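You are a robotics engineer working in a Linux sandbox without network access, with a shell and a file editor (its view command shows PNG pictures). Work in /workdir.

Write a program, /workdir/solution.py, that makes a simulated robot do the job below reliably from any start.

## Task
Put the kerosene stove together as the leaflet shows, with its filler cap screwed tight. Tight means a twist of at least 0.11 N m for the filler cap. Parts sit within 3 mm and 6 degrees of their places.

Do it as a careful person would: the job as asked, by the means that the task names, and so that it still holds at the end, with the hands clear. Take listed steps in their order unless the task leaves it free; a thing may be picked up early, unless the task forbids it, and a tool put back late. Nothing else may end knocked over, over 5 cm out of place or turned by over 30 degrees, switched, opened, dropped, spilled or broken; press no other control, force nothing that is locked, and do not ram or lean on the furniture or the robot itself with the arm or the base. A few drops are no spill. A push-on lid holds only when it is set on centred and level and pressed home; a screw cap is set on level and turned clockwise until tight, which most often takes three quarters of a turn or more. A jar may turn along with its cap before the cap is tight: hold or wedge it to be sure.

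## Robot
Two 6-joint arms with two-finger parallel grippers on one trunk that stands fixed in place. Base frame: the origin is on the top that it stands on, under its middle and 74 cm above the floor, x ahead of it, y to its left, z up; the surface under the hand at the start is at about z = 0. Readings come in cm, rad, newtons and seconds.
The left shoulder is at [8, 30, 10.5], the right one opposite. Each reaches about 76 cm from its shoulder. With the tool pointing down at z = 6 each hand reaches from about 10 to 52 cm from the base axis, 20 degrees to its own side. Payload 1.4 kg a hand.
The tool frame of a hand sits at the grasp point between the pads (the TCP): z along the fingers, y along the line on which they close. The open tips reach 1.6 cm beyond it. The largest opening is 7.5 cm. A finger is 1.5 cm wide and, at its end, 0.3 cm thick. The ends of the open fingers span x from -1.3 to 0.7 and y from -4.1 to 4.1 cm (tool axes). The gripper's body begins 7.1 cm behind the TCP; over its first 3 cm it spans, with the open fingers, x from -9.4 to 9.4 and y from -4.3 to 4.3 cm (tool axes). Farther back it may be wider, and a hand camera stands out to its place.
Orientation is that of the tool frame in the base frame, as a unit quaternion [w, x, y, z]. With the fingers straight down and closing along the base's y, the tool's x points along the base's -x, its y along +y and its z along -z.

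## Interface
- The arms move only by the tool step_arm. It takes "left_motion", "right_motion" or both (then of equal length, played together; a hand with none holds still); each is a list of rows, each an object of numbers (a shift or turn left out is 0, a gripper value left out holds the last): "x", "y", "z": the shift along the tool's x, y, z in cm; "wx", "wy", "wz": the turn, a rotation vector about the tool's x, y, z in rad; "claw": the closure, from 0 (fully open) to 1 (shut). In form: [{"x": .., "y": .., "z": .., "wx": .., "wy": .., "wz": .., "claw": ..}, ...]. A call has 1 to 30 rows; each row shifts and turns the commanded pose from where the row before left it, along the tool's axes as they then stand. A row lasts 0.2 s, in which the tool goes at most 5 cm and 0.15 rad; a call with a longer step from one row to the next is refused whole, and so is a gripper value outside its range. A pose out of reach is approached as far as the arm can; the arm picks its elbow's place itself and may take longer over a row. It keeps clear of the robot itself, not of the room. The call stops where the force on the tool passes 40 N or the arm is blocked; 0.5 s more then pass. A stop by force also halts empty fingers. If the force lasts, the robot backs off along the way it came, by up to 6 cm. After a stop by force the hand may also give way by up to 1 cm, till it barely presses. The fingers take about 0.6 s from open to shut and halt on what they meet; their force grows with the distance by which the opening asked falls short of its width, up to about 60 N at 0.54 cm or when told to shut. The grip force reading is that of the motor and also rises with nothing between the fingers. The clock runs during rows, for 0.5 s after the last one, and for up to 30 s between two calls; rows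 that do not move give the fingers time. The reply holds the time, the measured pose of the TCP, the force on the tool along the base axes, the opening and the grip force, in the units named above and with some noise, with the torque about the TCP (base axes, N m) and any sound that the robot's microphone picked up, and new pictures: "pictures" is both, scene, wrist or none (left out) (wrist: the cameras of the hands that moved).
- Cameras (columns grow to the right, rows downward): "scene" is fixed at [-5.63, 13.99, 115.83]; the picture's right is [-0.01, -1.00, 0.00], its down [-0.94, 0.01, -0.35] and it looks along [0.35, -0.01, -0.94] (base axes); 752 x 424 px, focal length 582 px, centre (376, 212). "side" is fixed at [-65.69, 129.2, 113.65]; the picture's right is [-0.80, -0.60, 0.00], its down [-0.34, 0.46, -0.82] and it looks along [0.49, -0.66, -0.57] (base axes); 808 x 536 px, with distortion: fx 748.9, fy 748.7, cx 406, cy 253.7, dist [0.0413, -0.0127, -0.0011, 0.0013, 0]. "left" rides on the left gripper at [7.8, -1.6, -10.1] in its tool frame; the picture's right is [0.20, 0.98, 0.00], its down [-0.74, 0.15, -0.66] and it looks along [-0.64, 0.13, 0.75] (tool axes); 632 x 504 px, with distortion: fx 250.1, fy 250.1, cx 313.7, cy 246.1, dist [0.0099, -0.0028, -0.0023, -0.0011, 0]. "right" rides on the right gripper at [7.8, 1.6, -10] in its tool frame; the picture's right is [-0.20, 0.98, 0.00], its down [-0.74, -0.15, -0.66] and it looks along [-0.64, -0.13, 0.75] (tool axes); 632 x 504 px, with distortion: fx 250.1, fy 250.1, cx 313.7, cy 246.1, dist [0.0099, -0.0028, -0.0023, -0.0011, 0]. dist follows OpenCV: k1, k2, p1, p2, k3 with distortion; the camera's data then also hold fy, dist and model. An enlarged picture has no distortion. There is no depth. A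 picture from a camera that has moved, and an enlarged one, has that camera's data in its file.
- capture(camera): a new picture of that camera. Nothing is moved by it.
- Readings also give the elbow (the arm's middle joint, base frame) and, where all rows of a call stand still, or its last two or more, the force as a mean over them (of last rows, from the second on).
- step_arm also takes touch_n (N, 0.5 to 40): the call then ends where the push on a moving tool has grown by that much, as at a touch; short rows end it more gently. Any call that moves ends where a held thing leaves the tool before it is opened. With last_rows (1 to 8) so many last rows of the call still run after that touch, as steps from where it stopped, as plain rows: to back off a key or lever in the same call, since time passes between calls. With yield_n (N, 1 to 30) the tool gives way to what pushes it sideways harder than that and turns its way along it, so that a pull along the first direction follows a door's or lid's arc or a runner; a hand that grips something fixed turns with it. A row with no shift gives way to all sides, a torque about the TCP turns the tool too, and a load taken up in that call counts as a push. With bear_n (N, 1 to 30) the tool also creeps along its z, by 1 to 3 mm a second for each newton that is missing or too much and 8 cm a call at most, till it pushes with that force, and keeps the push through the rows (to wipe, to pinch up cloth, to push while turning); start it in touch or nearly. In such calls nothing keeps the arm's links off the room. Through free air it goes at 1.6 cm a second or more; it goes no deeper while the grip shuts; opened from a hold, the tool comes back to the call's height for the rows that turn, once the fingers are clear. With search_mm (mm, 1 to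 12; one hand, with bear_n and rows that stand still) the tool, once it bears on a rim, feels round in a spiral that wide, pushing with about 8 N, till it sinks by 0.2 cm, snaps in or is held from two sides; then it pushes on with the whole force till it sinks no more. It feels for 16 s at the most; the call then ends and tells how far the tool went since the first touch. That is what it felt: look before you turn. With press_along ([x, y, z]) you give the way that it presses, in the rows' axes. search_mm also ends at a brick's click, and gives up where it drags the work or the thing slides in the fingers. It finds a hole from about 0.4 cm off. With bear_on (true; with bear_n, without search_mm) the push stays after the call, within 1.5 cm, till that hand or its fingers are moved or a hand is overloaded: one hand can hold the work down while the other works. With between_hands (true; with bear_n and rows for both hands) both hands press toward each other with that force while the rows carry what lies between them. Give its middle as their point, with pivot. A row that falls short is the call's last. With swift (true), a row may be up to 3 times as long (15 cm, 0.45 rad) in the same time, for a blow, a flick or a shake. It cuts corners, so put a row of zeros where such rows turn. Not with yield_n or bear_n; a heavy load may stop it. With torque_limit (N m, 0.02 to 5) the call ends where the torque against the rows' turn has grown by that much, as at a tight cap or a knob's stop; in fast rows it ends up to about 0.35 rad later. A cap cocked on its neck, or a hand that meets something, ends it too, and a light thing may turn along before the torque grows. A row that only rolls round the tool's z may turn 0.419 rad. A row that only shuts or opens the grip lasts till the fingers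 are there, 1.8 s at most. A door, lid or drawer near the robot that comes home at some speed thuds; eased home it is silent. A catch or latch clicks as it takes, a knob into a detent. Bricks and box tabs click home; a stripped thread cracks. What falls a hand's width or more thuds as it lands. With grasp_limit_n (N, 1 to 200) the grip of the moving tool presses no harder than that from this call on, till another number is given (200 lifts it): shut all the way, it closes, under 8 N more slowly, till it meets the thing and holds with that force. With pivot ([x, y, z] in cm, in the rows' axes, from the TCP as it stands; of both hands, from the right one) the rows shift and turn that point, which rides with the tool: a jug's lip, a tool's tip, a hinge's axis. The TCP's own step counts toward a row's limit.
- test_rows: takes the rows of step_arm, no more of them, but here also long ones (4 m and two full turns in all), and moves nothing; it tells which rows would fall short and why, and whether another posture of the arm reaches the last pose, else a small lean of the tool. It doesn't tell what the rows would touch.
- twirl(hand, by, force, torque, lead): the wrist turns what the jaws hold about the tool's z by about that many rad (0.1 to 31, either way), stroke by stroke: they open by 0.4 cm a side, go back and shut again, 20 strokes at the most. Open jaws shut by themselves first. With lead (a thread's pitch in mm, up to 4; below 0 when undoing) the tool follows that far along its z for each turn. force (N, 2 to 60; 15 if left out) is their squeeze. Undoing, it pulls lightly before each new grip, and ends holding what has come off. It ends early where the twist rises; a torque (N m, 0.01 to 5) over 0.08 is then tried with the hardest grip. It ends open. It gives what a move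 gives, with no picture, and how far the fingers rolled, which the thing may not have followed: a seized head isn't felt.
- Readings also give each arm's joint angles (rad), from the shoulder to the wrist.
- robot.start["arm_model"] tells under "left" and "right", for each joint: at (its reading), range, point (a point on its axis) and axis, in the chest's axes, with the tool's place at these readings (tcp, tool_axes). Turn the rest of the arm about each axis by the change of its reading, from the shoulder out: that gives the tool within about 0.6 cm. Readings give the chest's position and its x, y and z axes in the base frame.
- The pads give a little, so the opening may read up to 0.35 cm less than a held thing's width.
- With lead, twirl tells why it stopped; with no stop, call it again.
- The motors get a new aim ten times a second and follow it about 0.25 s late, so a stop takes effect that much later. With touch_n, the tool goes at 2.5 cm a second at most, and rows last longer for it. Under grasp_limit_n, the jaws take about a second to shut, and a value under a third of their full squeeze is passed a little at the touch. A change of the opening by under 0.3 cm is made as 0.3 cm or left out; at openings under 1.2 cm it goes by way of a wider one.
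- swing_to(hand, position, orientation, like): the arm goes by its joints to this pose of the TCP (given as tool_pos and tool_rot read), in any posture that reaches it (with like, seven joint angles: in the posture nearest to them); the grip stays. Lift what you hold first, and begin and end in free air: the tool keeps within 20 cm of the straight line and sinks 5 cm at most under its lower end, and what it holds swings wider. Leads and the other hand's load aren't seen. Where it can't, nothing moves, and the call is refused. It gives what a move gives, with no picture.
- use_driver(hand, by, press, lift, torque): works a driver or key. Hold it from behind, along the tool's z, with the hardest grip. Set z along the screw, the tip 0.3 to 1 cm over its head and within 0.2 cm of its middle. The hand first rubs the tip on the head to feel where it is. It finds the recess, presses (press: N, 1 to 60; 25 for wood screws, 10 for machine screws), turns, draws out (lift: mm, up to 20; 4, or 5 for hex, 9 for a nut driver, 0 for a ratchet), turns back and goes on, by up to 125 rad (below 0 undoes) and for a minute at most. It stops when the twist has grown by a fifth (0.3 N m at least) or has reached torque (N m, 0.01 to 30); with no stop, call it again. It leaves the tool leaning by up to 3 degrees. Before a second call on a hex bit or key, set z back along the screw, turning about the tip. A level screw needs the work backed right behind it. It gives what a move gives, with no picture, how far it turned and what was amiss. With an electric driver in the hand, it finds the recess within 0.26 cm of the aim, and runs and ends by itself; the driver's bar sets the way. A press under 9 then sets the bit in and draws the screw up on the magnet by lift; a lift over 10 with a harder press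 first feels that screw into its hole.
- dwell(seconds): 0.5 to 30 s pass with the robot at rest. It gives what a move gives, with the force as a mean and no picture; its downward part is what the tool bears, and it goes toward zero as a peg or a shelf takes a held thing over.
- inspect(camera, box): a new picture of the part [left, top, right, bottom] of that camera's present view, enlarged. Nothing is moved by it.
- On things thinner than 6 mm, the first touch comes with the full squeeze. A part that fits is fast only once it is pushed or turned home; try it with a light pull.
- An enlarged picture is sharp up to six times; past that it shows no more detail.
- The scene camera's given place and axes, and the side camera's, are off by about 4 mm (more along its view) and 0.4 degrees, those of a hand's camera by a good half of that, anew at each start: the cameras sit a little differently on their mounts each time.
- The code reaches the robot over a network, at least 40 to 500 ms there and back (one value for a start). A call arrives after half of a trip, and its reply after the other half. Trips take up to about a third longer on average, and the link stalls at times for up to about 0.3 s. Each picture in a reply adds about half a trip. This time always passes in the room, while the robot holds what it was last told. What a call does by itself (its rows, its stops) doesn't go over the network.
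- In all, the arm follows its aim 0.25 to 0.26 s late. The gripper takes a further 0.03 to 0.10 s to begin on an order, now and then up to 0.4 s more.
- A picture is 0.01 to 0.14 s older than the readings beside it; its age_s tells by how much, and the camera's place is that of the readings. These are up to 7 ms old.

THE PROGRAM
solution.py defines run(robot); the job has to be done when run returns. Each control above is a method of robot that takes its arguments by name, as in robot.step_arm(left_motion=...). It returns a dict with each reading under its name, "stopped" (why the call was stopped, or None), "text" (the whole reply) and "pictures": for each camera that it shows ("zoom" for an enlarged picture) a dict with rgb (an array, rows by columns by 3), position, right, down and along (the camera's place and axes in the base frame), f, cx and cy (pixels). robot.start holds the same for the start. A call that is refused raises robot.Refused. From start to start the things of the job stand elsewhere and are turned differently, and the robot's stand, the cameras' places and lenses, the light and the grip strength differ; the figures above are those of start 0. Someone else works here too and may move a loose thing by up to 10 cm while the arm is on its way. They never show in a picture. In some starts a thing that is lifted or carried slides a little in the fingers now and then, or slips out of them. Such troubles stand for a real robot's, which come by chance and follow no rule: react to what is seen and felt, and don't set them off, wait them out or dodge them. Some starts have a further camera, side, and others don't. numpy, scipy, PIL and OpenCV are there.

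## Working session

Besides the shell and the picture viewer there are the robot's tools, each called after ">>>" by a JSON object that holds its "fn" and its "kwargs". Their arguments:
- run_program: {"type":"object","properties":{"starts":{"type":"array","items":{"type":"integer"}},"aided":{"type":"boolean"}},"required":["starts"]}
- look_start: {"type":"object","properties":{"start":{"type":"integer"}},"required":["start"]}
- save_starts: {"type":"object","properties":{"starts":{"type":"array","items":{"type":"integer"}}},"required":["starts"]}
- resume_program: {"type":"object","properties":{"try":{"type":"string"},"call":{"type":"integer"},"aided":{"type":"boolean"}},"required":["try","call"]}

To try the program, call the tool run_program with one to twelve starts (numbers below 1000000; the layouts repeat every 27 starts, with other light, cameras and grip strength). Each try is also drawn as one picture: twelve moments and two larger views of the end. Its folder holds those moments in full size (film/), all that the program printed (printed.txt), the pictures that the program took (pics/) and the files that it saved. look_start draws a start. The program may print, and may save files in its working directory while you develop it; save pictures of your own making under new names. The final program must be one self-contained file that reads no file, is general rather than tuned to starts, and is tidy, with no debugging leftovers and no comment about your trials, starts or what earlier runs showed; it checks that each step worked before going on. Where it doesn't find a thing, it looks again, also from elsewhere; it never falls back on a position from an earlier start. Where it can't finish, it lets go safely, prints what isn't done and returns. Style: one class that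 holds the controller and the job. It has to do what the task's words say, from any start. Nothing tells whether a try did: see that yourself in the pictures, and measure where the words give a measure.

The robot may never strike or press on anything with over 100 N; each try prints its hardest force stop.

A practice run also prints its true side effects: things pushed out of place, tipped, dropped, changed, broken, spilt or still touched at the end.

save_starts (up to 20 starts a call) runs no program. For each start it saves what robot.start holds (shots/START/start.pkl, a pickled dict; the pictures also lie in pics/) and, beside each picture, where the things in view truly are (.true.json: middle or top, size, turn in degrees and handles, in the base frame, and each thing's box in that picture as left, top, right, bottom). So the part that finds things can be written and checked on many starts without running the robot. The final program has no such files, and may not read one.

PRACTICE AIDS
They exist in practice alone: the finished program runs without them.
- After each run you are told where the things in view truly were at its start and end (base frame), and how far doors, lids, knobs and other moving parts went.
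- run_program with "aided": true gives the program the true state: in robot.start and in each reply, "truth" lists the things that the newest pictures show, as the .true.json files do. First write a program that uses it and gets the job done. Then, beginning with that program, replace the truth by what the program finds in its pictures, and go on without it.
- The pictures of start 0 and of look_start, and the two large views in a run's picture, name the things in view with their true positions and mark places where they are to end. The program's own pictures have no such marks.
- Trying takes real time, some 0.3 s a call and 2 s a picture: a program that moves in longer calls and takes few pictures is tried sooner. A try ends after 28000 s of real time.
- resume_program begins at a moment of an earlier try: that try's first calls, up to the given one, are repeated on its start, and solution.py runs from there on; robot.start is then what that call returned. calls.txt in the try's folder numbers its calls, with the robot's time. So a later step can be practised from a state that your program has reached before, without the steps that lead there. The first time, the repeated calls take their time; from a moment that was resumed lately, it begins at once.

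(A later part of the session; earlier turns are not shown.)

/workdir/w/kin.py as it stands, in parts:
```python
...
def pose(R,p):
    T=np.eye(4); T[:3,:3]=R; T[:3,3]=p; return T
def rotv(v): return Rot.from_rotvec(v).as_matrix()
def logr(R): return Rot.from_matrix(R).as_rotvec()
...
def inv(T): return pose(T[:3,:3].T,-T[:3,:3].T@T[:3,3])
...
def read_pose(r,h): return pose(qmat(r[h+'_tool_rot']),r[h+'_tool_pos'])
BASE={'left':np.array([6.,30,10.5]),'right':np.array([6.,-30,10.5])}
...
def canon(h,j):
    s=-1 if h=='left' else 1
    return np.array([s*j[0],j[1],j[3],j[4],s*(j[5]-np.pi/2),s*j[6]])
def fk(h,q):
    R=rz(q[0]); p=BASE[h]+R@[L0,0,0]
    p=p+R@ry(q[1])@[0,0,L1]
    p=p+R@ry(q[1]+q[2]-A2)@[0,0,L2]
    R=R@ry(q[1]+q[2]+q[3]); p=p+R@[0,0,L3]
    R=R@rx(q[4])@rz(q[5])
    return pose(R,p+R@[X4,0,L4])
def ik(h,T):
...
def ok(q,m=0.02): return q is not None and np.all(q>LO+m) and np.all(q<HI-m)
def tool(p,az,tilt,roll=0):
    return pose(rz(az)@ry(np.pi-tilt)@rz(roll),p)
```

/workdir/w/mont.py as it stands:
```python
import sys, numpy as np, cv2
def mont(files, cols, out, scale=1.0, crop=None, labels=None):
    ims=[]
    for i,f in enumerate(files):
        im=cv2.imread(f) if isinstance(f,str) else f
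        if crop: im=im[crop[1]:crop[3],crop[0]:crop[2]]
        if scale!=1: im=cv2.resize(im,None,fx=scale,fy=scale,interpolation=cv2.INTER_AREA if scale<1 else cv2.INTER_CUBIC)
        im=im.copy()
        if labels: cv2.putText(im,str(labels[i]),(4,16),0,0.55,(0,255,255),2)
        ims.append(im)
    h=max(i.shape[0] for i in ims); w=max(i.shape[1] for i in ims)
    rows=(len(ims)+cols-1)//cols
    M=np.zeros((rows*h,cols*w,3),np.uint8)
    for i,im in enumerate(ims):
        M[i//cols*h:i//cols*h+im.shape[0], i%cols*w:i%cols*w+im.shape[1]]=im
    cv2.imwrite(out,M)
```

```bash
cd /workdir; cat > w/dev.py <<'E'
import numpy as np, pickle, time
from kin import *
np.set_printoptions(precision=3,suppress=True,linewidth=200)
class Dev:
    def __init__(s,robot):
        s.robot=robot; s.r=robot.start; s.log=[('start',{},dict(robot.start))]
        s.cmd={h:read_pose(s.r,h) for h in BASE}
    def call(s,name,**k):
        t0=time.time()
        r=getattr(s.robot,name)(**k)
        s.dt=time.time()-t0
        if 'left_tool_pos' in r: s.r=r
        s.log.append((name,dict(k,cmd={h:T.copy() for h,T in s.cmd.items()}),dict(r)))
        return r
    def save(s): pickle.dump(s.log,open('log.pkl','wb'))
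    def rows(s,h,Ts,claw=None,step=4.5,turn=0.14):
        out=[]; T0=s.cmd[h]
        for T in Ts:
            D=inv(T0)@T; w=logr(D[:3,:3])
            n=int(max(1,np.ceil(np.linalg.norm(D[:3,3])/step),np.ceil(np.linalg.norm(w)/turn)))
            P=T0
            for i in range(1,n+1):
                Q=T0@pose(rotv(w*i/n),D[:3,3]*i/n); d=inv(P)@Q; P=Q
                row=dict(zip(('x','y','z','wx','wy','wz'),map(float,np.r_[d[:3,3],logr(d[:3,:3])])))
                if claw is not None: row['claw']=claw
                out.append(row)
            T0=T
        return out
    def move(s,h,Ts,claw=None,step=4.5,turn=0.14,hold=0,**k):
        if not isinstance(Ts,list): Ts=[Ts]
        rows=s.rows(h,Ts,claw,step,turn)+[{'x':0.0}]*hold; s.cmd[h]=Ts[-1]
        for i in range(0,len(rows),30):
            kk=dict(k)
            if i+30<len(rows): kk.pop('pictures',None)
            r=s.call('step_arm',**{h+'_motion':rows[i:i+30]},**kk)
            if r['stopped']: print('STOP',r['stopped']); break
        return r
    def jmove(s,h,T,**k):
        a=ik(h,s.cmd[h]); b=ik(h,T); assert ok(b,0),(b,T)
        n=int(np.ceil(np.abs(b-a).max()/0.08))+1
        return s.move(h,[fk(h,a+(b-a)*i/n) for i in range(1,n+1)],**k)
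    def q(s,h): return canon(h,s.r[h+'_joint angles'])
    def show(s,h,tag=''):
        M=read_pose(s.r,h); qc=ik(h,s.cmd[h])
        print(tag,'t',s.r['t'],'pos',M[:3,3],'dpos',M[:3,3]-s.cmd[h][:3,3],'dq',(s.q(h)-qc) if qc is not None else None,'F',s.r[h+'_force'],'M',s.r[h+'_wrist_torque'],'w',s.r[h+'_grip_width'],s.r[h+'_finger_force'],'wall %.1f'%s.dt)
def quat(R):
    x=Rot.from_matrix(R).as_quat(); return [float(v) for v in (x[3],x[0],x[1],x[2])]
E
cat > solution.py <<'E'
import sys; sys.path.insert(0,'/workdir/w')
from dev import *
def run(robot):
    d=Dev(robot); h='left'
    for i in range(3):
        r=d.move(h,d.cmd[h]); d.show(h,'zero')
    print(r['text'])
    r=d.call('test_rows',left_motion=[{'x':-40},{'z':-30}]); print(r)
    T=d.cmd[h].copy(); T[2,3]+=4
    d.move(h,T); d.show(h,'up')
    T=tool([38,25,24],-0.1,0.4)
    r=d.call('swing_to',hand=h,position=[float(x) for x in T[:3,3]],orientation=quat(T[:3,:3])); d.cmd[h]=T; d.show(h,'swing'); print(r['text'])
    d.call('dwell',seconds=1); d.show(h,'dwell')
    d.call('dwell',seconds=3); d.show(h,'dwell')
    for ax in range(3):
        for sg in (1,-1,-1,1):
            for i in range(5):
                T=d.cmd[h].copy(); T[ax,3]+=0.2*sg
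                d.move(h,T); d.show(h,f'ax{ax} {sg}')
    d.save()
E
```

```text
(no output)
```

>>> {"fn": "run_program", "kwargs": {"starts": [25]}}

```text
start 25: the program ran to its end; ended at 58 s after 68 calls; force stops 0; side effects: none; picture: runs/005_start25/film.png
truly, at the start (base frame, cm): stove tank middle [34.7, 4.7, 5.2], turned -97.0 degrees; wick tube middle [27.6, -12.5, 4.0], turned -87.0 degrees; wick tube middle [27.8, -16.1, 4.0], turned -87.0 degrees; wick tube middle [27.9, -19.7, 4.0], turned -87.0 degrees; wick tube middle [28.1, -23.3, 4.0], turned -87.0 degrees; wick tube middle [32.0, -12.3, 4.0], turned -87.0 degrees; wick tube middle [32.2, -15.9, 4.0], turned -87.0 degrees; wick tube middle [32.3, -19.5, 4.0], turned -87.0 degrees; wick tube middle [32.5, -23.1, 4.0], turned -87.0 degrees; draught drum middle [46.5, -19.6, 3.9], turned -77.0 degrees; wide burner sleeve middle [51.9, -43.1, 4.9], turned -143.0 degrees; narrow burner sleeve middle [24.2, -36.5, 5.7], turned -23.0 degrees; flame spreader middle [9.3, -10.0, 1.5], turned -87.0 degrees; stove leg middle [19.6, 38.0, 8.3], turned -80.0 degrees; stove leg middle [20.3, 34.0, 8.3], turned -80.0 degrees; stove leg middle [21.0, 30.1, 8.3], turned -80.0 degrees
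truly, at the end (base frame, cm): stove tank middle [34.7, 4.7, 5.2], turned -97.0 degrees; wick tube middle [27.6, -12.5, 4.0], turned -87.0 degrees; wick tube middle [27.8, -16.1, 4.0], turned -87.0 degrees; wick tube middle [27.9, -19.7, 4.0], turned -87.0 degrees; wick tube middle [28.1, -23.3, 4.0], turned -87.0 degrees; wick tube middle [32.0, -12.3, 4.0], turned -87.0 degrees; wick tube middle [32.2, -15.9, 4.0], turned -87.0 degrees; wick tube middle [32.3, -19.5, 4.0], turned -87.0 degrees; wick tube middle [32.5, -23.1, 4.0], turned -87.0 degrees; draught drum middle [46.5, -19.6, 3.9], turned -77.0 degrees; wide burner sleeve middle [51.9, -43.1, 4.9], turned -143.0 degrees; narrow burner sleeve middle [24.2, -36.5, 5.7], turned -23.0 degrees; flame spreader middle [9.3, -10.0, 1.5], turned -87.0 degrees; stove leg middle [19.6, 38.0, 8.3], turned -80.0 degrees; stove leg middle [20.3, 34.0, 8.3], turned -80.0 degrees; stove leg middle [21.0, 30.1, 8.3], turned -80.0 degrees
os [-0.12 -0.05  0.16] dq [-0.003 -0.007  0.002 -0.001 -0.001 -0.006] F [0.9, -0.6, 1.2] M [0.03, 0.07, 0.02] w 7.5 0.0 wall 0.6
ax2 -1 t 47.6 pos [37.91 24.94 24.77] dpos [-0.09 -0.06  0.17] dq [-0.003 -0.003 -0.003  0.004 -0.001 -0.006] F [2.1, -0.6, 2.6] M [0.03, 0.05, 0.07] w 7.5 0.0 wall 0.6
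ax2 -1 t 48.4 pos [37.95 24.92 24.5 ] dpos [-0.05 -0.08  0.1 ] dq [-0.003  0.001 -0.007  0.004 -0.001 -0.006] F [1.3, 0.2, 1.8] M [0.04, 0.0, 0.0] w 7.5 0.0 wall 0.6
ax2 -1 t 49.3 pos [38.   24.98 24.23] dpos [ 0.   -0.02  0.03] dq [-0.002  0.005 -0.008  0.007 -0.001 -0.004] F [1.8, -0.7, 2.7] M [-0.01, 0.07, 0.04] w 7.5 0.0 wall 0.7
ax2 -1 t 50.0 pos [38.03 24.98 23.97] dpos [ 0.03 -0.02 -0.03] dq [-0.002  0.009 -0.008  0.01  -0.001 -0.004] F [1.6, -0.7, 1.9] M [0.02, 0.03, 0.03] w 7.5 0.1 wall 0.7
ax2 -1 t 50.9 pos [38.11 24.95 23.67] dpos [ 0.11 -0.05 -0.13] dq [-0.002  0.011 -0.011  0.008 -0.001 -0.004] F [3.6, -0.9, 2.0] M [0.02, 0.04, 0.01] w 7.5 0.0 wall 0.7
ax2 -1 t 51.7 pos [38.09 24.94 23.49] dpos [ 0.09 -0.06 -0.11] dq [-0.002  0.01  -0.008  0.007 -0.001 -0.004] F [2.4, -1.0, 3.7] M [0.02, 0.05, 0.03] w 7.5 0.1 wall 0.8
ax2 -1 t 52.5 pos [38.   24.99 23.24] dpos [ 0.   -0.01 -0.16] dq [-0.002  0.008 -0.004  0.007 -0.001 -0.004] F [2.6, -1.6, 2.9] M [0.01, 0.03, 0.06] w 7.5 0.0 wall 0.6
ax2 -1 t 53.3 pos [38.03 24.97 23.08] dpos [ 0.03 -0.03 -0.12] dq [-0.002  0.01  -0.009  0.009 -0.001 -0.004] F [2.5, -0.8, 2.2] M [0.01, 0.06, 0.0] w 7.5 0.0 wall 0.6
ax2 -1 t 54.2 pos [38.09 24.99 22.94] dpos [ 0.09 -0.01 -0.06] dq [ 0.     0.01  -0.01   0.006 -0.001 -0.003] F [6.2, -2.5, 3.6] M [0.02, 0.07, 0.04] w 7.5 0.1 wall 0.6
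ax2 1 t 55.0 pos [38.04 24.98 22.82] dpos [ 0.04 -0.02 -0.38] dq [-0.002  0.007  0.009 -0.005 -0.001 -0.003] F [-2.2, -0.2, -2.9] M [0.0, -0.04, 0.05] w 7.5 0.1 wall 0.6
ax2 1 t 55.8 pos [38.07 25.01 22.96] dpos [ 0.07  0.01 -0.44] dq [ 0.     0.003  0.015 -0.011 -0.001 -0.003] F [-1.7, 0.0, -2.2] M [0.01, -0.04, 0.04] w 7.5 0.1 wall 0.6
ax2 1 t 56.6 pos [38.08 24.99 23.37] dpos [ 0.08 -0.01 -0.23] dq [ 0.    -0.     0.013 -0.011 -0.001 -0.003] F [-0.7, -0.6, -2.2] M [0.01, -0.07, 0.02] w 7.5 0.1 wall 0.5
ax2 1 t 57.4 pos [37.96 25.01 23.53] dpos [-0.04  0.01 -0.27] dq [-0.002 -0.004  0.017 -0.011 -0.001 -0.003] F [-2.1, -0.2, -3.0] M [-0.01, -0.07, 0.03] w 7.5 0.1 wall 0.9
ax2 1 t 58.2 pos [37.91 25.03 23.89] dpos [-0.09  0.03 -0.11] dq [ 0.    -0.008  0.016 -0.01  -0.001 -0.003] F [-2.7, 1.2, -3.3] M [0.02, -0.05, 0.04] w 7.5 0.1 wall 0.6
```

```bash
cd /workdir; cat $(ls -d runs/*/ | tail -1)printed.txt | cut -c1-260
```

```text
zero t 0.8 pos [39.67 29.5  12.7 ] dpos [ 0.01 -0.03  0.  ] dq [-0.001 -0.    -0.    -0.    -0.001 -0.001] F [-0.4, -0.3, 0.4] M [-0.03, 0.0, -0.01] w 7.5 0.1 wall 0.6
zero t 1.6 pos [39.67 29.5  12.7 ] dpos [ 0.01 -0.03  0.  ] dq [-0.001 -0.    -0.    -0.    -0.001 -0.001] F [0.0, 0.0, 0.4] M [0.02, 0.0, 0.02] w 7.5 0.0 wall 0.6
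zero t 2.4 pos [39.67 29.5  12.7 ] dpos [ 0.01 -0.03  0.  ] dq [-0.001 -0.    -0.    -0.    -0.001 -0.001] F [-0.3, -0.3, 0.3] M [0.01, -0.01, 0.01] w 7.5 0.1 wall 0.6
t: 2.4
left_tool_pos: [39.67, 29.5, 12.7]
left_tool_rot: [-0.003, 0.0, 1.0, -0.004]
left_force: [-0.3, -0.3, 0.3]
left_mean force: [0.0, 0.01, -0.03]
left_wrist_torque: [0.01, -0.01, 0.01]
left_grip_width: 7.5
left_finger_force: 0.1
left_joint angles: [0.01, 0.435, 0.0, 1.286, 1.428, 1.564, 0.01]
left_elbow: [19.1, 29.91, 34.39]
right_tool_pos: [39.63, -29.58, 12.68]
right_tool_rot: [-0.005, 0.001, 1.0, 0.003]
right_force: [-0.9, -0.7, 0.1]
right_mean force: [0.46, 0.17, -0.18]
right_wrist_torque: [0.01, -0.03, -0.02]
right_grip_width: 7.5
right_finger_force: 0.1
right_joint angles: [0.009, 0.436, 0.0, 1.286, 1.429, 1.566, 0.01]
right_elbow: [19.1, -29.89, 34.4]
left joints allow a turn about the tool's z of: [2.094, -2.094]
chest position: [-0.0, -0.0, 10.5]
chest axes: [[1.0, 0.0, 0.0], [0.0, 1.0, 0.0], [0.0, 0.0, 1.0]]
{'stopped': None, 'text': 'left hand would fall short: row 1, 2 (row 1: joint 4 at its end (1 is at the shoulder); short by 35.7 cm and 0.0 rad; no clear posture reaches the last pose from here)', 'left hand would fall short': 'row 1, 2 (row 1: joint 4 at its 
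up t 3.3 pos [39.58 29.52 15.4 ] dpos [-0.08 -0.01 -1.3 ] dq [-0.001 -0.03   0.097 -0.076 -0.001 -0.   ] F [-3.9, -0.6, -1.8] M [-0.02, -0.06, 0.0] w 7.5 0.1 wall 0.6
swing t 4.4 pos [38.01 25.08 24.09] dpos [0.01 0.08 0.09] dq [ 0.005  0.002 -0.007  0.004  0.009  0.006] F [2.9, -0.2, 3.5] M [-0.02, 0.07, -0.02] w 7.5 0.2 wall 0.8
t: 4.4
left_tool_pos: [38.01, 25.08, 24.09]
left_tool_rot: [0.198, 0.05, 0.979, -0.013]
left_force: [2.9, -0.2, 3.5]
left_wrist_torque: [-0.02, 0.07, -0.02]
left_grip_width: 7.5
left_finger_force: 0.2
left_joint angles: [0.154, 0.094, 0.0, 1.258, 1.389, 1.585, 0.049]
left_elbow: [10.41, 29.3, 36.81]
right_tool_pos: [39.63, -29.59, 12.69]
right_tool_rot: [-0.005, 0.001, 1.0, 0.003]
right_force: [0.2, -0.2, 0.3]
right_wrist_torque: [-0.01, -0.02, -0.05]
right_grip_width: 7.5
right_finger_force: 0.0
right_joint angles: [0.009, 0.436, 0.0, 1.286, 1.429, 1.566, 0.01]
right_elbow: [19.1, -29.89, 34.4]
chest position: [-0.0, -0.0, 10.5]
chest axes: [[1.0, 0.0, 0.0], [0.0, 1.0, 0.0], [0.0, 0.0, 1.0]]
dwell t 6.0 pos [37.98 25.06 24.06] dpos [-0.02  0.06  0.06] dq [ 0.005  0.001 -0.003  0.004  0.007  0.004] F [1.4, 0.2, 1.9] M [-0.02, 0.02, -0.04] w 7.5 0.0 wall 1.1
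dwell t 9.6 pos [37.98 25.06 24.06] dpos [-0.02  0.06  0.06] dq [ 0.005  0.001 -0.003  0.004  0.007  0.004] F [0.9, -0.1, 2.2] M [0.01, 0.06, -0.03] w 7.5 0.0 wall 2.6
ax0 1 t 10.4 pos [38.   25.05 24.05] dpos [-0.2   0.05  0.05] dq [ 0.004 -0.006  0.005  0.002  0.007  0.003] F [-0.4, 1.5, 0.2] M [-0.03, 0.02, 0.01] w 7.5 0.1 wall 0.6
ax0 1 t 11.2 pos [38.01 25.07 24.03] dpos [-0.39  0.07  0.03] dq [ 0.003 -0.014  0.014  0.001  0.008  0.002] F [-4.7, -0.1, -4.9] M [0.01, -0.01, 0.01] w 7.5 0.0 wall 0.6
ax0 1 t 12.0 pos [38.25 25.02 23.94] dpos [-0.35  0.02 -0.06] dq [ 0.002 -0.011  0.014  0.     0.008  0.001] F [-2.6, 0.4, -3.7] M [-0.02, 0.01, 0.01] w 7.5 0.0 wall 0.9
ax0 1 t 12.8 pos [38.51 25.04 23.96] dpos [-0.29  0.04 -0.04] dq [ 0.003 -0.012  0.014 -0.001  0.007  0.002] F [-3.4, 1.2, -1.8] M [-0.01, -0.01, 0.01] w 7.5 0.0 wall 0.6
ax0 1 t 13.6 pos [38.74 25.05 24.  ] dpos [-0.26  0.05  0.  ] dq [ 0.004 -0.013  0.014 -0.002  0.007  0.001] F [-4.9, 1.0, -5.6] M [-0.05, -0.05, 0.01] w 7.5 0.0 wall 0.6
ax0 -1 t 14.4 pos [38.7  24.94 24.01] dpos [-0.1  -0.06  0.01] dq [ 0.001 -0.005  0.004 -0.001  0.005 -0.   ] F [-1.4, 0.9, -1.8] M [0.01, -0.03, -0.04] w 7.5 0.1 wall 0.6
ax0 -1 t 15.2 pos [38.7  24.95 24.02] dpos [ 0.1  -0.05  0.02] dq [ 0.002  0.003 -0.005  0.     0.008  0.001] F [2.0, 1.1, 2.0] M [0.01, -0.01, 0.01] w 7.5 0.0 wall 0.6
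ax0 -1 t 16.0 pos [38.58 24.97 23.84] dpos [ 0.18 -0.03 -0.16] dq [ 0.002  0.009 -0.005  0.001  0.006  0.002] F [3.9, 0.4, 3.6] M [-0.02, 0.01, -0.03] w 7.5 0.1 wall 0.6
ax0 -1 t 16.8 pos [38.34 25.   23.93] dpos [ 0.14  0.   -0.07] dq [ 0.004  0.008 -0.007  0.002  0.009  0.003] F [2.9, 0.3, 2.2] M [-0.03, 0.0, 0.01] w 7.5 0.0 wall 0.6
ax0 -1 t 17.7 pos [38.11 25.01 23.82] dpos [ 0.11  0.01 -0.18] dq [ 0.004  0.009 -0.005  0.003  0.007  0.004] F [4.4, -0.1, 3.2] M [-0.01, 0.04, -0.08] w 7.5 0.2 wall 1.0
ax0 -1 t 18.5 pos [37.9  25.07 23.88] dpos [ 0.1   0.07 -0.12] dq [ 0.007  0.009 -0.007  0.005  0.009  0.005] F [4.1, -1.6, 3.7] M [-0.04, 0.09, -0.03] w 7.5 0.1 wall 0.7
ax0 -1 t 19.3 pos [37.73 25.09 23.93] dpos [ 0.13  0.09 -0.07] dq [ 0.007  0.01  -0.008  0.005  0.008  0.006] F [3.2, 0.3, 2.8] M [-0.04, 0.0, -0.06] w 7.5 0.1 wall 0.7
ax0 -1 t 20.1 pos [37.47 25.06 23.91] dpos [ 0.07  0.06 -0.09] dq [ 0.006  0.009 -0.006  0.006  0.008  0.006] F [3.9, 0.7, 3.7] M [0.01, 0.08, -0.06] w 7.5 0.1 wall 0.7
ax0 -1 t 20.9 pos [37.25 25.05 23.86] dpos [ 0.05  0.05 -0.14] dq [ 0.007  0.007 -0.004  0.006  0.009  0.007] F [2.9, 0.4, 3.2] M [-0.01, 0.04, -0.04] w 7.5 0.0 wall 0.7
ax0 -1 t 21.8 pos [37.1  25.04 23.88] dpos [ 0.1   0.04 -0.12] dq [ 0.006  0.01  -0.005  0.004  0.009  0.004] F [3.5, 0.5, 2.3] M [-0.02, 0.0, -0.06] w 7.5 0.1 wall 0.6
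ax0 1 t 22.6 pos [37.16 25.08 23.84] dpos [-0.04  0.08 -0.16] dq [0.007 0.002 0.003 0.002 0.009 0.005] F [0.0, 0.3, -0.3] M [-0.01, 0.04, 0.02] w 7.5 0.1 wall 0.6
ax0 1 t 23.4 pos [37.15 25.03 23.84] dpos [-0.25  0.03 -0.16] dq [ 0.004 -0.005  0.011  0.001  0.008  0.004] F [-0.6, 0.7, -1.3] M [-0.02, 0.02, -0.05] w 7.5 0.1 wall 0.9
ax0 1 t 24.2 pos [37.3  25.05 24.  ] dpos [-0.3   0.05  0.  ] dq [ 0.005 -0.011  0.011  0.     0.008  0.003] F [-2.0, 0.9, -2.4] M [-0.01, -0.01, -0.03] w 7.5 0.0 wall 0.7
ax0 1 t 25.1 pos [37.43 25.04 23.94] dpos [-0.37  0.04 -0.06] dq [ 0.004 -0.012  0.016 -0.     0.007  0.002] F [-2.4, 0.8, -3.2] M [-0.02, 0.02, 0.02] w 7.5 0.0 wall 0.6
ax0 1 t 25.8 pos [37.73 25.04 23.91] dpos [-0.27  0.04 -0.09] dq [ 0.004 -0.01   0.013 -0.003  0.007  0.001] F [-2.5, 1.2, -3.0] M [0.01, 0.03, 0.0] w 7.5 0.1 wall 0.6
ax1 1 t 26.7 pos [37.77 25.1  23.95] dpos [-0.23 -0.1  -0.05] dq [-0.001 -0.009  0.011 -0.001  0.004 -0.003] F [-2.9, 0.6, -2.8] M [-0.03, -0.01, 0.03] w 7.5 0.1 wall 0.6
ax1 1 t 27.5 pos [37.78 25.26 23.95] dpos [-0.22 -0.14 -0.05] dq [-0.002 -0.007  0.01  -0.001  0.004 -0.006] F [-1.5, 0.3, -2.6] M [-0.04, -0.01, 0.01] w 7.5 0.1 wall 0.6
ax1 1 t 28.3 pos [37.83 25.46 23.91] dpos [-0.17 -0.14 -0.09] dq [-0.003 -0.006  0.009 -0.     0.001 -0.008] F [-2.3, -0.5, -2.7] M [-0.03, -0.01, 0.08] w 7.5 0.1 wall 0.6
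ax1 1 t 29.1 pos [37.83 25.7  23.95] dpos [-0.17 -0.1  -0.05] dq [-0.003 -0.005  0.007 -0.    -0.001 -0.008] F [-2.5, 0.0, -2.5] M [0.01, -0.04, 0.04] w 7.5 0.1 wall 0.9
ax1 1 t 29.9 pos [37.87 25.93 23.92] dpos [-0.13 -0.07 -0.08] dq [-0.003 -0.004  0.006  0.    -0.002 -0.007] F [-2.1, -0.8, -2.3] M [-0.01, -0.01, 0.0] w 7.5 0.0 wall 0.6
ax1 -1 t 30.7 pos [37.87 25.88 23.92] dpos [-0.13  0.08 -0.08] dq [ 0.002 -0.005  0.007 -0.     0.001 -0.001] F [-1.6, 0.6, -1.6] M [-0.02, 0.0, 0.02] w 7.5 0.0 wall 0.6
ax1 -1 t 31.5 pos [37.86 25.76 23.94] dpos [-0.14  0.16 -0.06] dq [ 0.006 -0.006  0.009 -0.     0.003  0.003] F [-2.2, 0.5, -3.2] M [-0.01, 0.0, -0.02] w 7.5 0.0 wall 0.6
ax1 -1 t 32.3 pos [37.82 25.54 23.92] dpos [-0.18  0.14 -0.08] dq [ 0.005 -0.007  0.01  -0.003  0.004  0.003] F [-0.1, 0.5, -0.3] M [0.01, -0.02, -0.05] w 7.5 0.1 wall 0.7
ax1 -1 t 33.1 pos [37.8  25.36 23.93] dpos [-0.2   0.16 -0.07] dq [ 0.006 -0.009  0.011 -0.001  0.006  0.007] F [-2.2, 1.5, -1.9] M [0.03, 0.02, -0.02] w 7.5 0.0 wall 0.6
ax1 -1 t 33.9 pos [37.78 25.14 23.95] dpos [-0.22  0.14 -0.05] dq [ 0.007 -0.01   0.013 -0.001  0.009  0.006] F [-1.8, 0.3, -2.2] M [-0.01, 0.01, -0.03] w 7.5 0.0 wall 0.7
ax1 -1 t 34.7 pos [37.75 24.95 23.93] dpos [-0.25  0.15 -0.07] dq [ 0.007 -0.011  0.014 -0.001  0.009  0.007] F [-2.7, 1.2, -2.8] M [-0.01, 0.01, -0.04] w 7.5 0.1 wall 0.9
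ax1 -1 t 35.5 pos [37.72 24.77 23.92] dpos [-0.28  0.17 -0.08] dq [ 0.009 -0.013  0.016 -0.002  0.011  0.008] F [-1.6, 1.3, -2.3] M [-0.02, 0.01, -0.02] w 7.5 0.0 wall 0.7
ax1 -1 t 36.3 pos [37.76 24.49 23.92] dpos [-0.24  0.09 -0.08] dq [ 0.004 -0.01   0.013 -0.002  0.009  0.005] F [-2.5, 1.4, -3.9] M [0.03, 0.0, -0.03] w 7.5 0.0 wall 0.6
ax1 -1 t 37.1 pos [37.79 24.29 24.  ] dpos [-0.21  0.09  0.  ] dq [ 0.006 -0.011  0.013 -0.003  0.009  0.006] F [-2.8, 1.8, -3.1] M [-0.03, -0.02, -0.03] w 7.5 0.0 wall 0.6
ax1 -1 t 37.9 pos [37.82 24.11 23.95] dpos [-0.18  0.11 -0.05] dq [ 0.007 -0.01   0.014 -0.003  0.01   0.005] F [-2.7, 1.6, -3.7] M [-0.01, 0.0, -0.06] w 7.5 0.1 wall 0.7
ax1 1 t 38.8 pos [37.81 24.2  23.96] dpos [-0.19 -0.   -0.04] dq [ 0.003 -0.009  0.012 -0.003  0.007 -0.   ] F [-1.1, 0.3, -1.5] M [0.01, 0.0, -0.02] w 7.5 0.0 wall 0.6
ax1 1 t 39.6 pos [37.83 24.3  23.96] dpos [-0.17 -0.1  -0.04] dq [-0.001 -0.007  0.01  -0.002  0.005 -0.006] F [-2.3, 0.2, -2.1] M [0.02, 0.02, 0.01] w 7.5 0.1 wall 0.7
ax1 1 t 40.4 pos [37.87 24.45 23.95] dpos [-0.13 -0.15 -0.05] dq [-0.003 -0.006  0.009 -0.002  0.004 -0.006] F [-1.4, -0.7, -1.7] M [-0.02, 0.05, -0.02] w 7.5 0.0 wall 0.9
ax1 1 t 41.2 pos [37.88 24.64 23.96] dpos [-0.12 -0.16 -0.04] dq [-0.003 -0.004  0.007 -0.001  0.001 -0.009] F [-1.6, -0.9, -1.9] M [-0.01, 0.01, 0.05] w 7.5 0.0 wall 0.7
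ax1 1 t 42.0 pos [37.92 24.88 23.97] dpos [-0.08 -0.12 -0.03] dq [-0.003 -0.003  0.006 -0.001 -0.001 -0.008] F [0.0, 0.1, -0.6] M [0.0, 0.0, 0.06] w 7.5 0.0 wall 0.6
ax2 1 t 42.8 pos [37.89 24.93 24.03] dpos [-0.11 -0.07 -0.17] dq [-0.003 -0.007  0.015 -0.008 -0.001 -0.006] F [-3.5, 0.0, -3.0] M [0.03, -0.04, 0.02] w 7.5 0.0 wall 0.6
ax2 1 t 43.6 pos [37.92 24.97 24.32] dpos [-0.08 -0.03 -0.08] dq [-0.002 -0.011  0.016 -0.011 -0.001 -0.006] F [-2.8, 0.0, -2.4] M [-0.01, -0.01, 0.03] w 7.5 0.0 wall 0.6
ax2 1 t 44.4 pos [37.93 24.94 24.53] dpos [-0.07 -0.06 -0.07] dq [-0.003 -0.01   0.016 -0.012 -0.001 -0.006] F [-3.4, -0.4, -2.4] M [0.03, 0.01, -0.01] w 7.5 0.0 wall 0.6
ax2 1 t 45.2 pos [37.96 24.94 24.73] dpos [-0.04 -0.06 -0.07] dq [-0.003 -0.009  0.016 -0.013 -0.001 -0.006] F [-2.5, -0.2, -4.0] M [0.0, -0.06, 0.03] w 7.5 0.2 wall 0.6
ax2 1 t 46.0 pos [37.88 24.97 24.96] dpos [-0.12 -0.03 -0.04] dq [-0.002 -0.012  0.016 -0.01  -0.001 -0.006] F [-3.7, -0.1, -5.1] M [0.0, -0.03, 0.06] w 7.5 0.1 wall 0.9
ax2 -1 t 46.8 pos [37.88 24.95 24.96] dpos [-0.12 -0.05  0.16] dq [-0.003 -0.007  0.002 -0.001 -0.001 -0.006] F [0.9, -0.6, 1.2] M [0.03, 0.07, 0.02] w 7.5 0.0 wall 0.6
ax2 -1 t 47.6 pos [37.91 24.94 24.77] dpos [-0.09 -0.06  0.17] dq [-0.003 -0.003 -0.003  0.004 -0.001 -0.006] F [2.1, -0.6, 2.6] M [0.03, 0.05, 0.07] w 7.5 0.0 wall 0.6
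ax2 -1 t 48.4 pos [37.95 24.92 24.5 ] dpos [-0.05 -0.08  0.1 ] dq [-0.003  0.001 -0.007  0.004 -0.001 -0.006] F [1.3, 0.2, 1.8] M [0.04, 0.0, 0.0] w 7.5 0.0 wall 0.6
ax2 -1 t 49.3 pos [38.   24.98 24.23] dpos [ 0.   -0.02  0.03] dq [-0.002  0.005 -0.008  0.007 -0.001 -0.004] F [1.8, -0.7, 2.7] M [-0.01, 0.07, 0.04] w 7.5 0.0 wall 0.7
ax2 -1 t 50.0 pos [38.03 24.98 23.97] dpos [ 0.03 -0.02 -0.03] dq [-0.002  0.009 -0.008  0.01  -0.001 -0.004] F [1.6, -0.7, 1.9] M [0.02, 0.03, 0.03] w 7.5 0.1 wall 0.7
ax2 -1 t 50.9 pos [38.11 24.95 23.67] dpos [ 0.11 -0.05 -0.13] dq [-0.002  0.011 -0.011  0.008 -0.001 -0.004] F [3.6, -0.9, 2.0] M [0.02, 0.04, 0.01] w 7.5 0.0 wall 0.7
ax2 -1 t 51.7 pos [38.09 24.94 23.49] dpos [ 0.09 -0.06 -0.11] dq [-0.002  0.01  -0.008  0.007 -0.001 -0.004] F [2.4, -1.0, 3.7] M [0.02, 0.05, 0.03] w 7.5 0.1 wall 0.8
ax2 -1 t 52.5 pos [38.   24.99 23.24] dpos [ 0.   -0.01 -0.16] dq [-0.002  0.008 -0.004  0.007 -0.001 -0.004] F [2.6, -1.6, 2.9] M [0.01, 0.03, 0.06] w 7.5 0.0 wall 0.6
ax2 -1 t 53.3 pos [38.03 24.97 23.08] dpos [ 0.03 -0.03 -0.12] dq [-0.002  0.01  -0.009  0.009 -0.001 -0.004] F [2.5, -0.8, 2.2] M [0.01, 0.06, 0.0] w 7.5 0.0 wall 0.6
ax2 -1 t 54.2 pos [38.09 24.99 22.94] dpos [ 0.09 -0.01 -0.06] dq [ 0.     0.01  -0.01   0.006 -0.001 -0.003] F [6.2, -2.5, 3.6] M [0.02, 0.07, 0.04] w 7.5 0.1 wall 0.6
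ax2 1 t 55.0 pos [38.04 24.98 22.82] dpos [ 0.04 -0.02 -0.38] dq [-0.002  0.007  0.009 -0.005 -0.001 -0.003] F [-2.2, -0.2, -2.9] M [0.0, -0.04, 0.05] w 7.5 0.1 wall 0.6
ax2 1 t 55.8 pos [38.07 25.01 22.96] dpos [ 0.07  0.01 -0.44] dq [ 0.     0.003  0.015 -0.011 -0.001 -0.003] F [-1.7, 0.0, -2.2] M [0.01, -0.04, 0.04] w 7.5 0.1 wall 0.6
ax2 1 t 56.6 pos [38.08 24.99 23.37] dpos [ 0.08 -0.01 -0.23] dq [ 0.    -0.     0.013 -0.011 -0.001 -0.003] F [-0.7, -0.6, -2.2] M [0.01, -0.07, 0.02] w 7.5 0.1 wall 0.5
ax2 1 t 57.4 pos [37.96 25.01 23.53] dpos [-0.04  0.01 -0.27] dq [-0.002 -0.004  0.017 -0.011 -0.001 -0.003] F [-2.1, -0.2, -3.0] M [-0.01, -0.07, 0.03] w 7.5 0.1 wall 0.9
ax2 1 t 58.2 pos [37.91 25.03 23.89] dpos [-0.09  0.03 -0.11] dq [ 0.    -0.008  0.016 -0.01  -0.001 -0.003] F [-2.7, 1.2, -3.3] M [0.02, -0.05, 0.04] w 7.5 0.1 wall 0.6
```

```bash
cd /workdir; cat > solution.py <<'E'
import sys; sys.path.insert(0,'/workdir/w')
from dev import *
def run(robot):
    d=Dev(robot); rng=np.random.default_rng(1)
    tank=np.array(robot.start['truth'][0]['centre'])
    def zoom(cam,c,k):
        p=robot.start['pictures'][cam]; H,W=p['rgb'].shape[:2]; v=np.array(c)-p['position']
        u=np.array([p['cx']+p['f']*v@p['right']/(v@p['along']), p['cy']+p['f']*v@p['down']/(v@p['along'])])
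        d.call('inspect',camera=cam,box=[int(x) for x in (u[0]-W/k/2,u[1]-H/k/2,u[0]+W/k/2,u[1]+H/k/2)])
    zoom('scene',tank,3.2); zoom('side',tank,5)
    for h in BASE:
        T0=d.cmd[h].copy()
        v=tank-BASE[h]; az0=np.arctan2(v[1],v[0])
        T=tool(T0[:3,3]+[0,0,13],0,0.45)
        d.call('swing_to',hand=h,position=[float(x) for x in T[:3,3]],orientation=quat(T[:3,:3])); d.cmd[h]=T; Tp=T
        n=0
        while n<16:
            p=tank*[1,1,0]+[rng.uniform(-9,6),rng.uniform(-9,9),rng.uniform(15,26)]
            T=tool(p,az0+rng.uniform(-.8,.8),rng.uniform(0,.7),rng.uniform(-.3,.3))
            if n%4==3: T=tool(p,az0,rng.uniform(0,.5),rng.uniform(-1.8,1.8))
            if not ok(ik(h,T),0.04): continue
            if (T@[9.4,0,-7,1])[2]<17: continue
            d.jmove(h,T,pictures='wrist',hold=1); d.show(h); n+=1
        d.jmove(h,Tp)
    d.save()
E
```

```text
(no output)
```

>>> {"fn": "run_program", "kwargs": {"starts": [25,15], "aided": true}}

```text
start 25: the program ran to its end; ended at 113 s after 38 calls; force stops 0; side effects: none; picture: runs/006_start25/film.png
truly, at the start (base frame, cm): stove tank middle [34.7, 4.7, 5.2], turned -97.0 degrees; wick tube middle [27.6, -12.5, 4.0], turned -87.0 degrees; wick tube middle [27.8, -16.1, 4.0], turned -87.0 degrees; wick tube middle [27.9, -19.7, 4.0], turned -87.0 degrees; wick tube middle [28.1, -23.3, 4.0], turned -87.0 degrees; wick tube middle [32.0, -12.3, 4.0], turned -87.0 degrees; wick tube middle [32.2, -15.9, 4.0], turned -87.0 degrees; wick tube middle [32.3, -19.5, 4.0], turned -87.0 degrees; wick tube middle [32.5, -23.1, 4.0], turned -87.0 degrees; draught drum middle [46.5, -19.6, 3.9], turned -77.0 degrees; wide burner sleeve middle [51.9, -43.1, 4.9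], turned -143.0 degrees; narrow burner sleeve middle [24.2, -36.5, 5.7], turned -23.0 degrees; flame spreader middle [9.3, -10.0, 1.5], turned -87.0 degrees; stove leg middle [19.6, 38.0, 8.3], turned -80.0 degrees; stove leg middle [20.3, 34.0, 8.3], turned -80.0 degrees; stove leg middle [21.0, 30.1, 8.3], turned -80.0 degrees
truly, at the end (base frame, cm): stove tank middle [34.7, 4.7, 5.2], turned -97.0 degrees; wick tube middle [27.6, -12.5, 4.0], turned -87.0 degrees; wick tube middle [27.8, -16.1, 4.0], turned -87.0 degrees; wick tube middle [27.9, -19.7, 4.0], turned -87.0 degrees; wick tube middle [28.1, -23.3, 4.0], turned -87.0 degrees; wick tube middle [32.0, -12.3, 4.0], turned -87.0 degrees; wick tube middle [32.2, -15.9, 4.0], turned -87.0 degrees; wick tube middle [32.3, -19.5, 4.0], turned -87.0 degrees; wick tube middle [32.5, -23.1, 4.0], turned -87.0 degrees; draught drum middle [46.5, -19.6, 3.9], turned -77.0 degrees; wide burner sleeve middle [51.9, -43.1, 4.9], turned -143.0 degrees; narrow burner sleeve middle [24.2, -36.5, 5.7], turned -23.0 degrees; flame spreader middle [9.3, -10.0, 1.5], turned -87.0 degrees; stove leg middle [19.6, 38.0, 8.3], turned -80.0 degrees; stove leg middle [20.3, 34.0, 8.3], turned -80.0 degrees; stove leg middle [21.0, 30.1, 8.3], turned -80.0 degrees
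 -0.33 21.06] dpos [ 0.156 -0.035 -0.123] dq [-0.008  0.012 -0.012  0.011 -0.01  -0.011] F [2.4, 2.4, 2.9] M [-0.05, 0.05, 0.07] w 7.5 0.1 wall 3.3
 t 61.3 pos [26.35 -1.25 17.13] dpos [-0.04  -0.097  0.02 ] dq [ 0.001 -0.011  0.012 -0.008  0.002  0.002] F [-4.0, -3.4, -1.8] M [0.04, -0.06, -0.05] w 7.5 0.0 wall 1.7
 t 63.4 pos [27.11  6.32 18.09] dpos [ 0.006 -0.171  0.226] dq [-0.003 -0.012  0.011 -0.005 -0.007 -0.006] F [-1.3, -1.2, -0.4] M [-0.02, -0.01, 0.05] w 7.5 0.0 wall 2.1
 t 65.5 pos [25.98 -2.68 17.21] dpos [-0.018  0.147 -0.171] dq [-0.     0.01  -0.007  0.006 -0.005  0.002] F [1.1, 2.5, 1.7] M [-0.03, 0.0, -0.04] w 7.5 0.1 wall 1.9
 t 67.8 pos [26.68 -1.79 17.77] dpos [-0.001 -0.482 -0.278] dq [-0.006 -0.002  0.012  0.005  0.004  0.007] F [-2.1, -3.5, -2.0] M [-0.07, 0.01, 0.0] w 7.5 0.1 wall 2.1
 t 70.6 pos [32.05  5.97 25.88] dpos [-0.017 -0.093  0.247] dq [-0.005 -0.012  0.01  -0.008 -0.01   0.003] F [-1.8, -4.2, -4.4] M [0.05, 0.01, 0.01] w 7.5 0.0 wall 2.7
 t 75.1 pos [26.79 -3.42 17.22] dpos [ 0.111 -0.059 -0.105] dq [-0.002  0.008 -0.003  0.003  0.006  0.009] F [2.2, 3.0, 2.3] M [-0.06, 0.01, -0.05] w 7.5 0.0 wall 4.0
 t 81.2 pos [35.12 -3.45 15.89] dpos [-0.18   0.012  0.137] dq [ 0.002 -0.011  0.012 -0.008 -0.003 -0.01 ] F [-3.5, -2.8, -2.9] M [0.03, 0.03, 0.0] w 7.5 0.0 wall 4.8
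 t 85.8 pos [37.74  0.44 17.71] dpos [-0.042 -0.069 -0.405] dq [ 0.002  0.013 -0.009  0.012  0.007  0.006] F [0.7, 1.5, 0.3] M [-0.06, 0.01, -0.04] w 7.5 0.1 wall 4.0
 t 90.5 pos [31.4   6.77 20.76] dpos [ 0.056 -0.146  0.277] dq [-0.005 -0.014  0.014 -0.011 -0.004 -0.008] F [-1.4, -5.8, -3.3] M [0.05, 0.0, 0.02] w 7.5 0.0 wall 4.0
 t 94.5 pos [31.41  6.78 17.26] dpos [-0.078  0.03  -0.492] dq [ 0.005  0.012 -0.001  0.003  0.006 -0.005] F [-1.5, -2.3, -2.1] M [0.03, -0.04, 0.05] w 7.5 0.0 wall 4.0
 t 99.8 pos [30.57  5.51 19.14] dpos [ 0.039  0.059 -0.273] dq [-0.005  0.013 -0.012  0.012 -0.007  0.008] F [0.7, 0.5, -0.1] M [0.02, 0.05, 0.04] w 7.5 0.2 wall 4.0
 t 102.1 pos [30.13  4.86 18.21] dpos [-0.195 -0.082  0.342] dq [ 0.003 -0.017  0.013 -0.006  0.001  0.006] F [-2.0, -4.6, -3.2] M [0.04, -0.04, -0.04] w 7.5 0.0 wall 2.2
 t 104.3 pos [29.89  3.32 19.97] dpos [ 0.047  0.053 -0.23 ] dq [ 0.002  0.01  -0.006  0.006  0.008  0.005] F [0.3, 2.1, 1.0] M [0.01, 0.0, -0.06] w 7.5 0.0 wall 2.2
 t 108.0 pos [38.49 -0.59 16.68] dpos [-0.258  0.158  0.535] dq [ 0.005 -0.007 -0.012  0.008 -0.008  0.008] F [-1.1, -0.1, -0.2] M [0.06, 0.04, -0.03] w 7.5 0.0 wall 3.3

start 15: the program ran to its end; ended at 122 s after 39 calls; force stops 0; side effects: none; picture: runs/006_start15/film.png
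truly, at the start (base frame, cm): stove tank middle [36.4, 6.1, 5.2], turned -94.0 degrees; wick tube middle [22.0, -21.2, 4.0], turned -89.0 degrees; wick tube middle [22.1, -24.8, 4.0], turned -89.0 degrees; wick tube middle [22.1, -28.4, 4.0], turned -89.0 degrees; wick tube middle [22.2, -32.0, 4.0], turned -89.0 degrees; wick tube middle [26.4, -21.1, 4.0], turned -89.0 degrees; wick tube middle [26.5, -24.7, 4.0], turned -89.0 degrees; wick tube middle [26.5, -28.3, 4.0], turned -89.0 degrees; wick tube middle [26.6, -31.9, 4.0], turned -89.0 degrees; draught drum middle [40.6, -20.7, 3.9], turned -174.0 degrees; wide burner sleeve middle [36.7, -43.6, 4.9], turned -90.0 degrees; narrow burner sleeve middle [13.8, -41.5, 5.7], turned -120.0 degrees; flame spreader middle [11.6, -9.2, 1.5], turned -105.0 degrees; stove leg middle [21.7, 33.6, 8.3], turned -107.0 degrees; stove leg middle [20.5, 29.8, 8.3], turned -107.0 degrees; stove leg middle [19.3, 25.9, 8.3], turned -107.0 degrees
truly, at the end (base frame, cm): stove tank middle [36.4, 6.1, 5.2], turned -94.0 degrees; wick tube middle [22.0, -21.2, 4.0], turned -89.0 degrees; wick tube middle [22.1, -24.8, 4.0], turned -89.0 degrees; wick tube middle [22.1, -28.4, 4.0], turned -89.0 degrees; wick tube middle [22.2, -32.0, 4.0], turned -89.0 degrees; wick tube middle [26.4, -21.1, 4.0], turned -89.0 degrees; wick tube middle [26.5, -24.7, 4.0], turned -89.0 degrees; wick tube middle [26.5, -28.3, 4.0], turned -89.0 degrees; wick tube middle [26.6, -31.9, 4.0], turned -89.0 degrees; draught drum middle [40.6, -20.7, 3.9], turned -174.0 degrees; wide burner sleeve middle [36.7, -43.6, 4.9], turned -90.0 degrees; narrow burner sleeve middle [13.8, -41.5, 5.7], turned -120.0 degrees; flame spreader middle [11.6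, -9.2, 1.5], turned -105.0 degrees; stove leg middle [21.7, 33.6, 8.3], turned -107.0 degrees; stove leg middle [20.5, 29.8, 8.3], turned -107.0 degrees; stove leg middle [19.3, 25.9, 8.3], turned -107.0 degrees
87] dpos [ 0.026 -0.155 -0.313] dq [-0.006  0.008 -0.002  0.01  -0.008 -0.005] F [3.3, 3.1, 3.6] M [-0.09, 0.08, 0.03] w 7.5 0.0 wall 2.2
 t 73.3 pos [27.98  0.13 17.27] dpos [-0.11  -0.117  0.16 ] dq [ 0.001 -0.017  0.016 -0.012  0.005  0.004] F [-2.8, -1.9, -1.2] M [0.01, 0.01, -0.08] w 7.5 0.0 wall 1.8
 t 75.5 pos [28.84  7.74 18.12] dpos [ 0.036 -0.151  0.256] dq [-0.003 -0.012  0.009 -0.006 -0.005 -0.004] F [-4.2, -7.4, -5.2] M [0.09, -0.03, -0.02] w 7.5 0.0 wall 2.3
 t 77.7 pos [27.59 -1.27 17.29] dpos [-0.108  0.157 -0.091] dq [ 0.003  0.011 -0.01   0.009 -0.003  0.004] F [1.2, 1.6, 0.7] M [0.05, 0.05, 0.02] w 7.5 0.0 wall 2.2
 t 79.9 pos [28.29 -0.38 18.02] dpos [-0.091 -0.472 -0.028] dq [-0.003 -0.004  0.004  0.014  0.006  0.006] F [-2.2, -3.5, -4.1] M [-0.05, 0.03, -0.05] w 7.5 0.1 wall 2.5
 t 83.4 pos [33.73  7.47 26.02] dpos [-0.037  0.007  0.387] dq [-0.003  0.008 -0.031  0.013 -0.007  0.01 ] F [-2.8, -3.9, -2.9] M [0.12, -0.01, 0.0] w 7.5 0.0 wall 3.1
 t 87.8 pos [28.57 -2.05 17.11] dpos [ 0.191 -0.089 -0.215] dq [-0.003  0.014 -0.009  0.006  0.006  0.009] F [2.2, 3.3, 0.8] M [-0.04, -0.03, -0.05] w 7.5 0.0 wall 4.0
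 t 90.4 pos [38.99  1.63 18.33] dpos [-0.492 -0.279  0.215] dq [ 0.008 -0.016  0.012  0.009  0.013 -0.007] F [-4.8, -2.0, -3.2] M [-0.08, -0.01, 0.03] w 7.5 0.1 wall 2.5
 t 92.3 pos [35.72  4.52 16.69] dpos [ 0.17  -0.278  0.342] dq [-0.004 -0.014  0.007 -0.003  0.01  -0.006] F [-6.1, -6.0, -4.4] M [0.01, -0.06, 0.04] w 7.5 0.3 wall 2.1
 t 95.3 pos [35.26  0.25 17.66] dpos [-0.14   0.308 -0.378] dq [ 0.003  0.009  0.001 -0.001 -0.011 -0.005] F [2.4, 3.2, 3.5] M [-0.02, 0.02, 0.05] w 7.5 0.0 wall 2.8
 t 99.5 pos [36.15 -0.67 22.47] dpos [ 0.145 -0.139 -0.407] dq [-0.004  0.007  0.003  0.001  0.005  0.007] F [-0.1, 0.3, -0.2] M [0.03, -0.01, -0.02] w 7.5 0.0 wall 4.0
 t 103.2 pos [31.73 13.86 18.11] dpos [ 0.013 -0.572  0.206] dq [-0.003 -0.01   0.004  0.015  0.008 -0.004] F [-1.4, -1.8, -0.9] M [-0.04, -0.03, 0.02] w 7.5 0.2 wall 3.6
 t 105.4 pos [27.72  0.56 18.18] dpos [ 0.017  0.49  -0.241] dq [ 0.006  0.019 -0.014 -0.002 -0.006 -0.008] F [2.6, 2.9, 2.3] M [0.04, -0.03, 0.06] w 7.5 0.1 wall 2.2
 t 109.0 pos [30.47  6.86 23.59] dpos [-0.042 -0.349  0.034] dq [-0.    -0.001 -0.003  0.014  0.01   0.002] F [-2.8, -3.6, -3.1] M [-0.05, -0.01, -0.05] w 7.5 0.0 wall 2.9
 t 117.0 pos [32.19  8.21 22.72] dpos [-0.15   0.186 -0.294] dq [ 0.002  0.015 -0.015  0.013 -0.007 -0.012] F [1.9, 2.2, 3.1] M [-0.03, -0.01, 0.01] w 7.5 0.1 wall 1.9
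```

```bash
cd /workdir; ls -d runs/*; ls -la --time-style=full-iso runs/00[67]*/{solution.py,log.pkl,film.png}
```

```text
runs/003_start22
runs/004_start22
runs/005_start25
runs/006_start15
runs/006_start25
-rw-r--r-- 1 agent agent  1496207 1970-01-01 00:00:00.000000000 +0000 runs/006_start15/film.png
-rw-r--r-- 1 agent agent 37245687 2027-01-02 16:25:57.265643783 +0000 runs/006_start15/log.pkl
-rw-r--r-- 1 agent agent     1279 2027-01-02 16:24:02.701814241 +0000 runs/006_start15/solution.py
-rw-r--r-- 1 agent agent  1259271 1970-01-01 00:00:00.000000000 +0000 runs/006_start25/film.png
-rw-r--r-- 1 agent agent 37236673 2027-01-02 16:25:46.681643396 +0000 runs/006_start25/log.pkl
-rw-r--r-- 1 agent agent     1279 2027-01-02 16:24:02.539289561 +0000 runs/006_start25/solution.py
```

```bash
cd /workdir; cat > w/lg.py <<'E'
import pickle,sys,cv2,numpy as np
sys.path.insert(0,'/workdir/w')
from kin import *
from mont import mont
np.set_printoptions(precision=3,suppress=True,linewidth=200)
def load(run): return pickle.load(open(f'/workdir/runs/{run}/log.pkl','rb'))
def pics(L,cam=None):
    out=[]
    for i,(n,k,r) in enumerate(L):
        for c,p in (r.get('pictures') or {}).items():
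            if cam is None or c in cam: out.append((i,c,p,r))
    return out
def bgr(p): return np.ascontiguousarray(p['rgb'][...,::-1])
E
python3 -c "
import sys; sys.path.insert(0,'w')
from lg import *
L=load('006_start25'); P=pics(L,('left','right'))[2:]
print(len(P))
S=P[0:6]+P[16:19]
mont([bgr(p) for i,c,p,r in S],3,'w/m0.png',labels=[i for i,c,p,r in S])
"
```

```text
32
```

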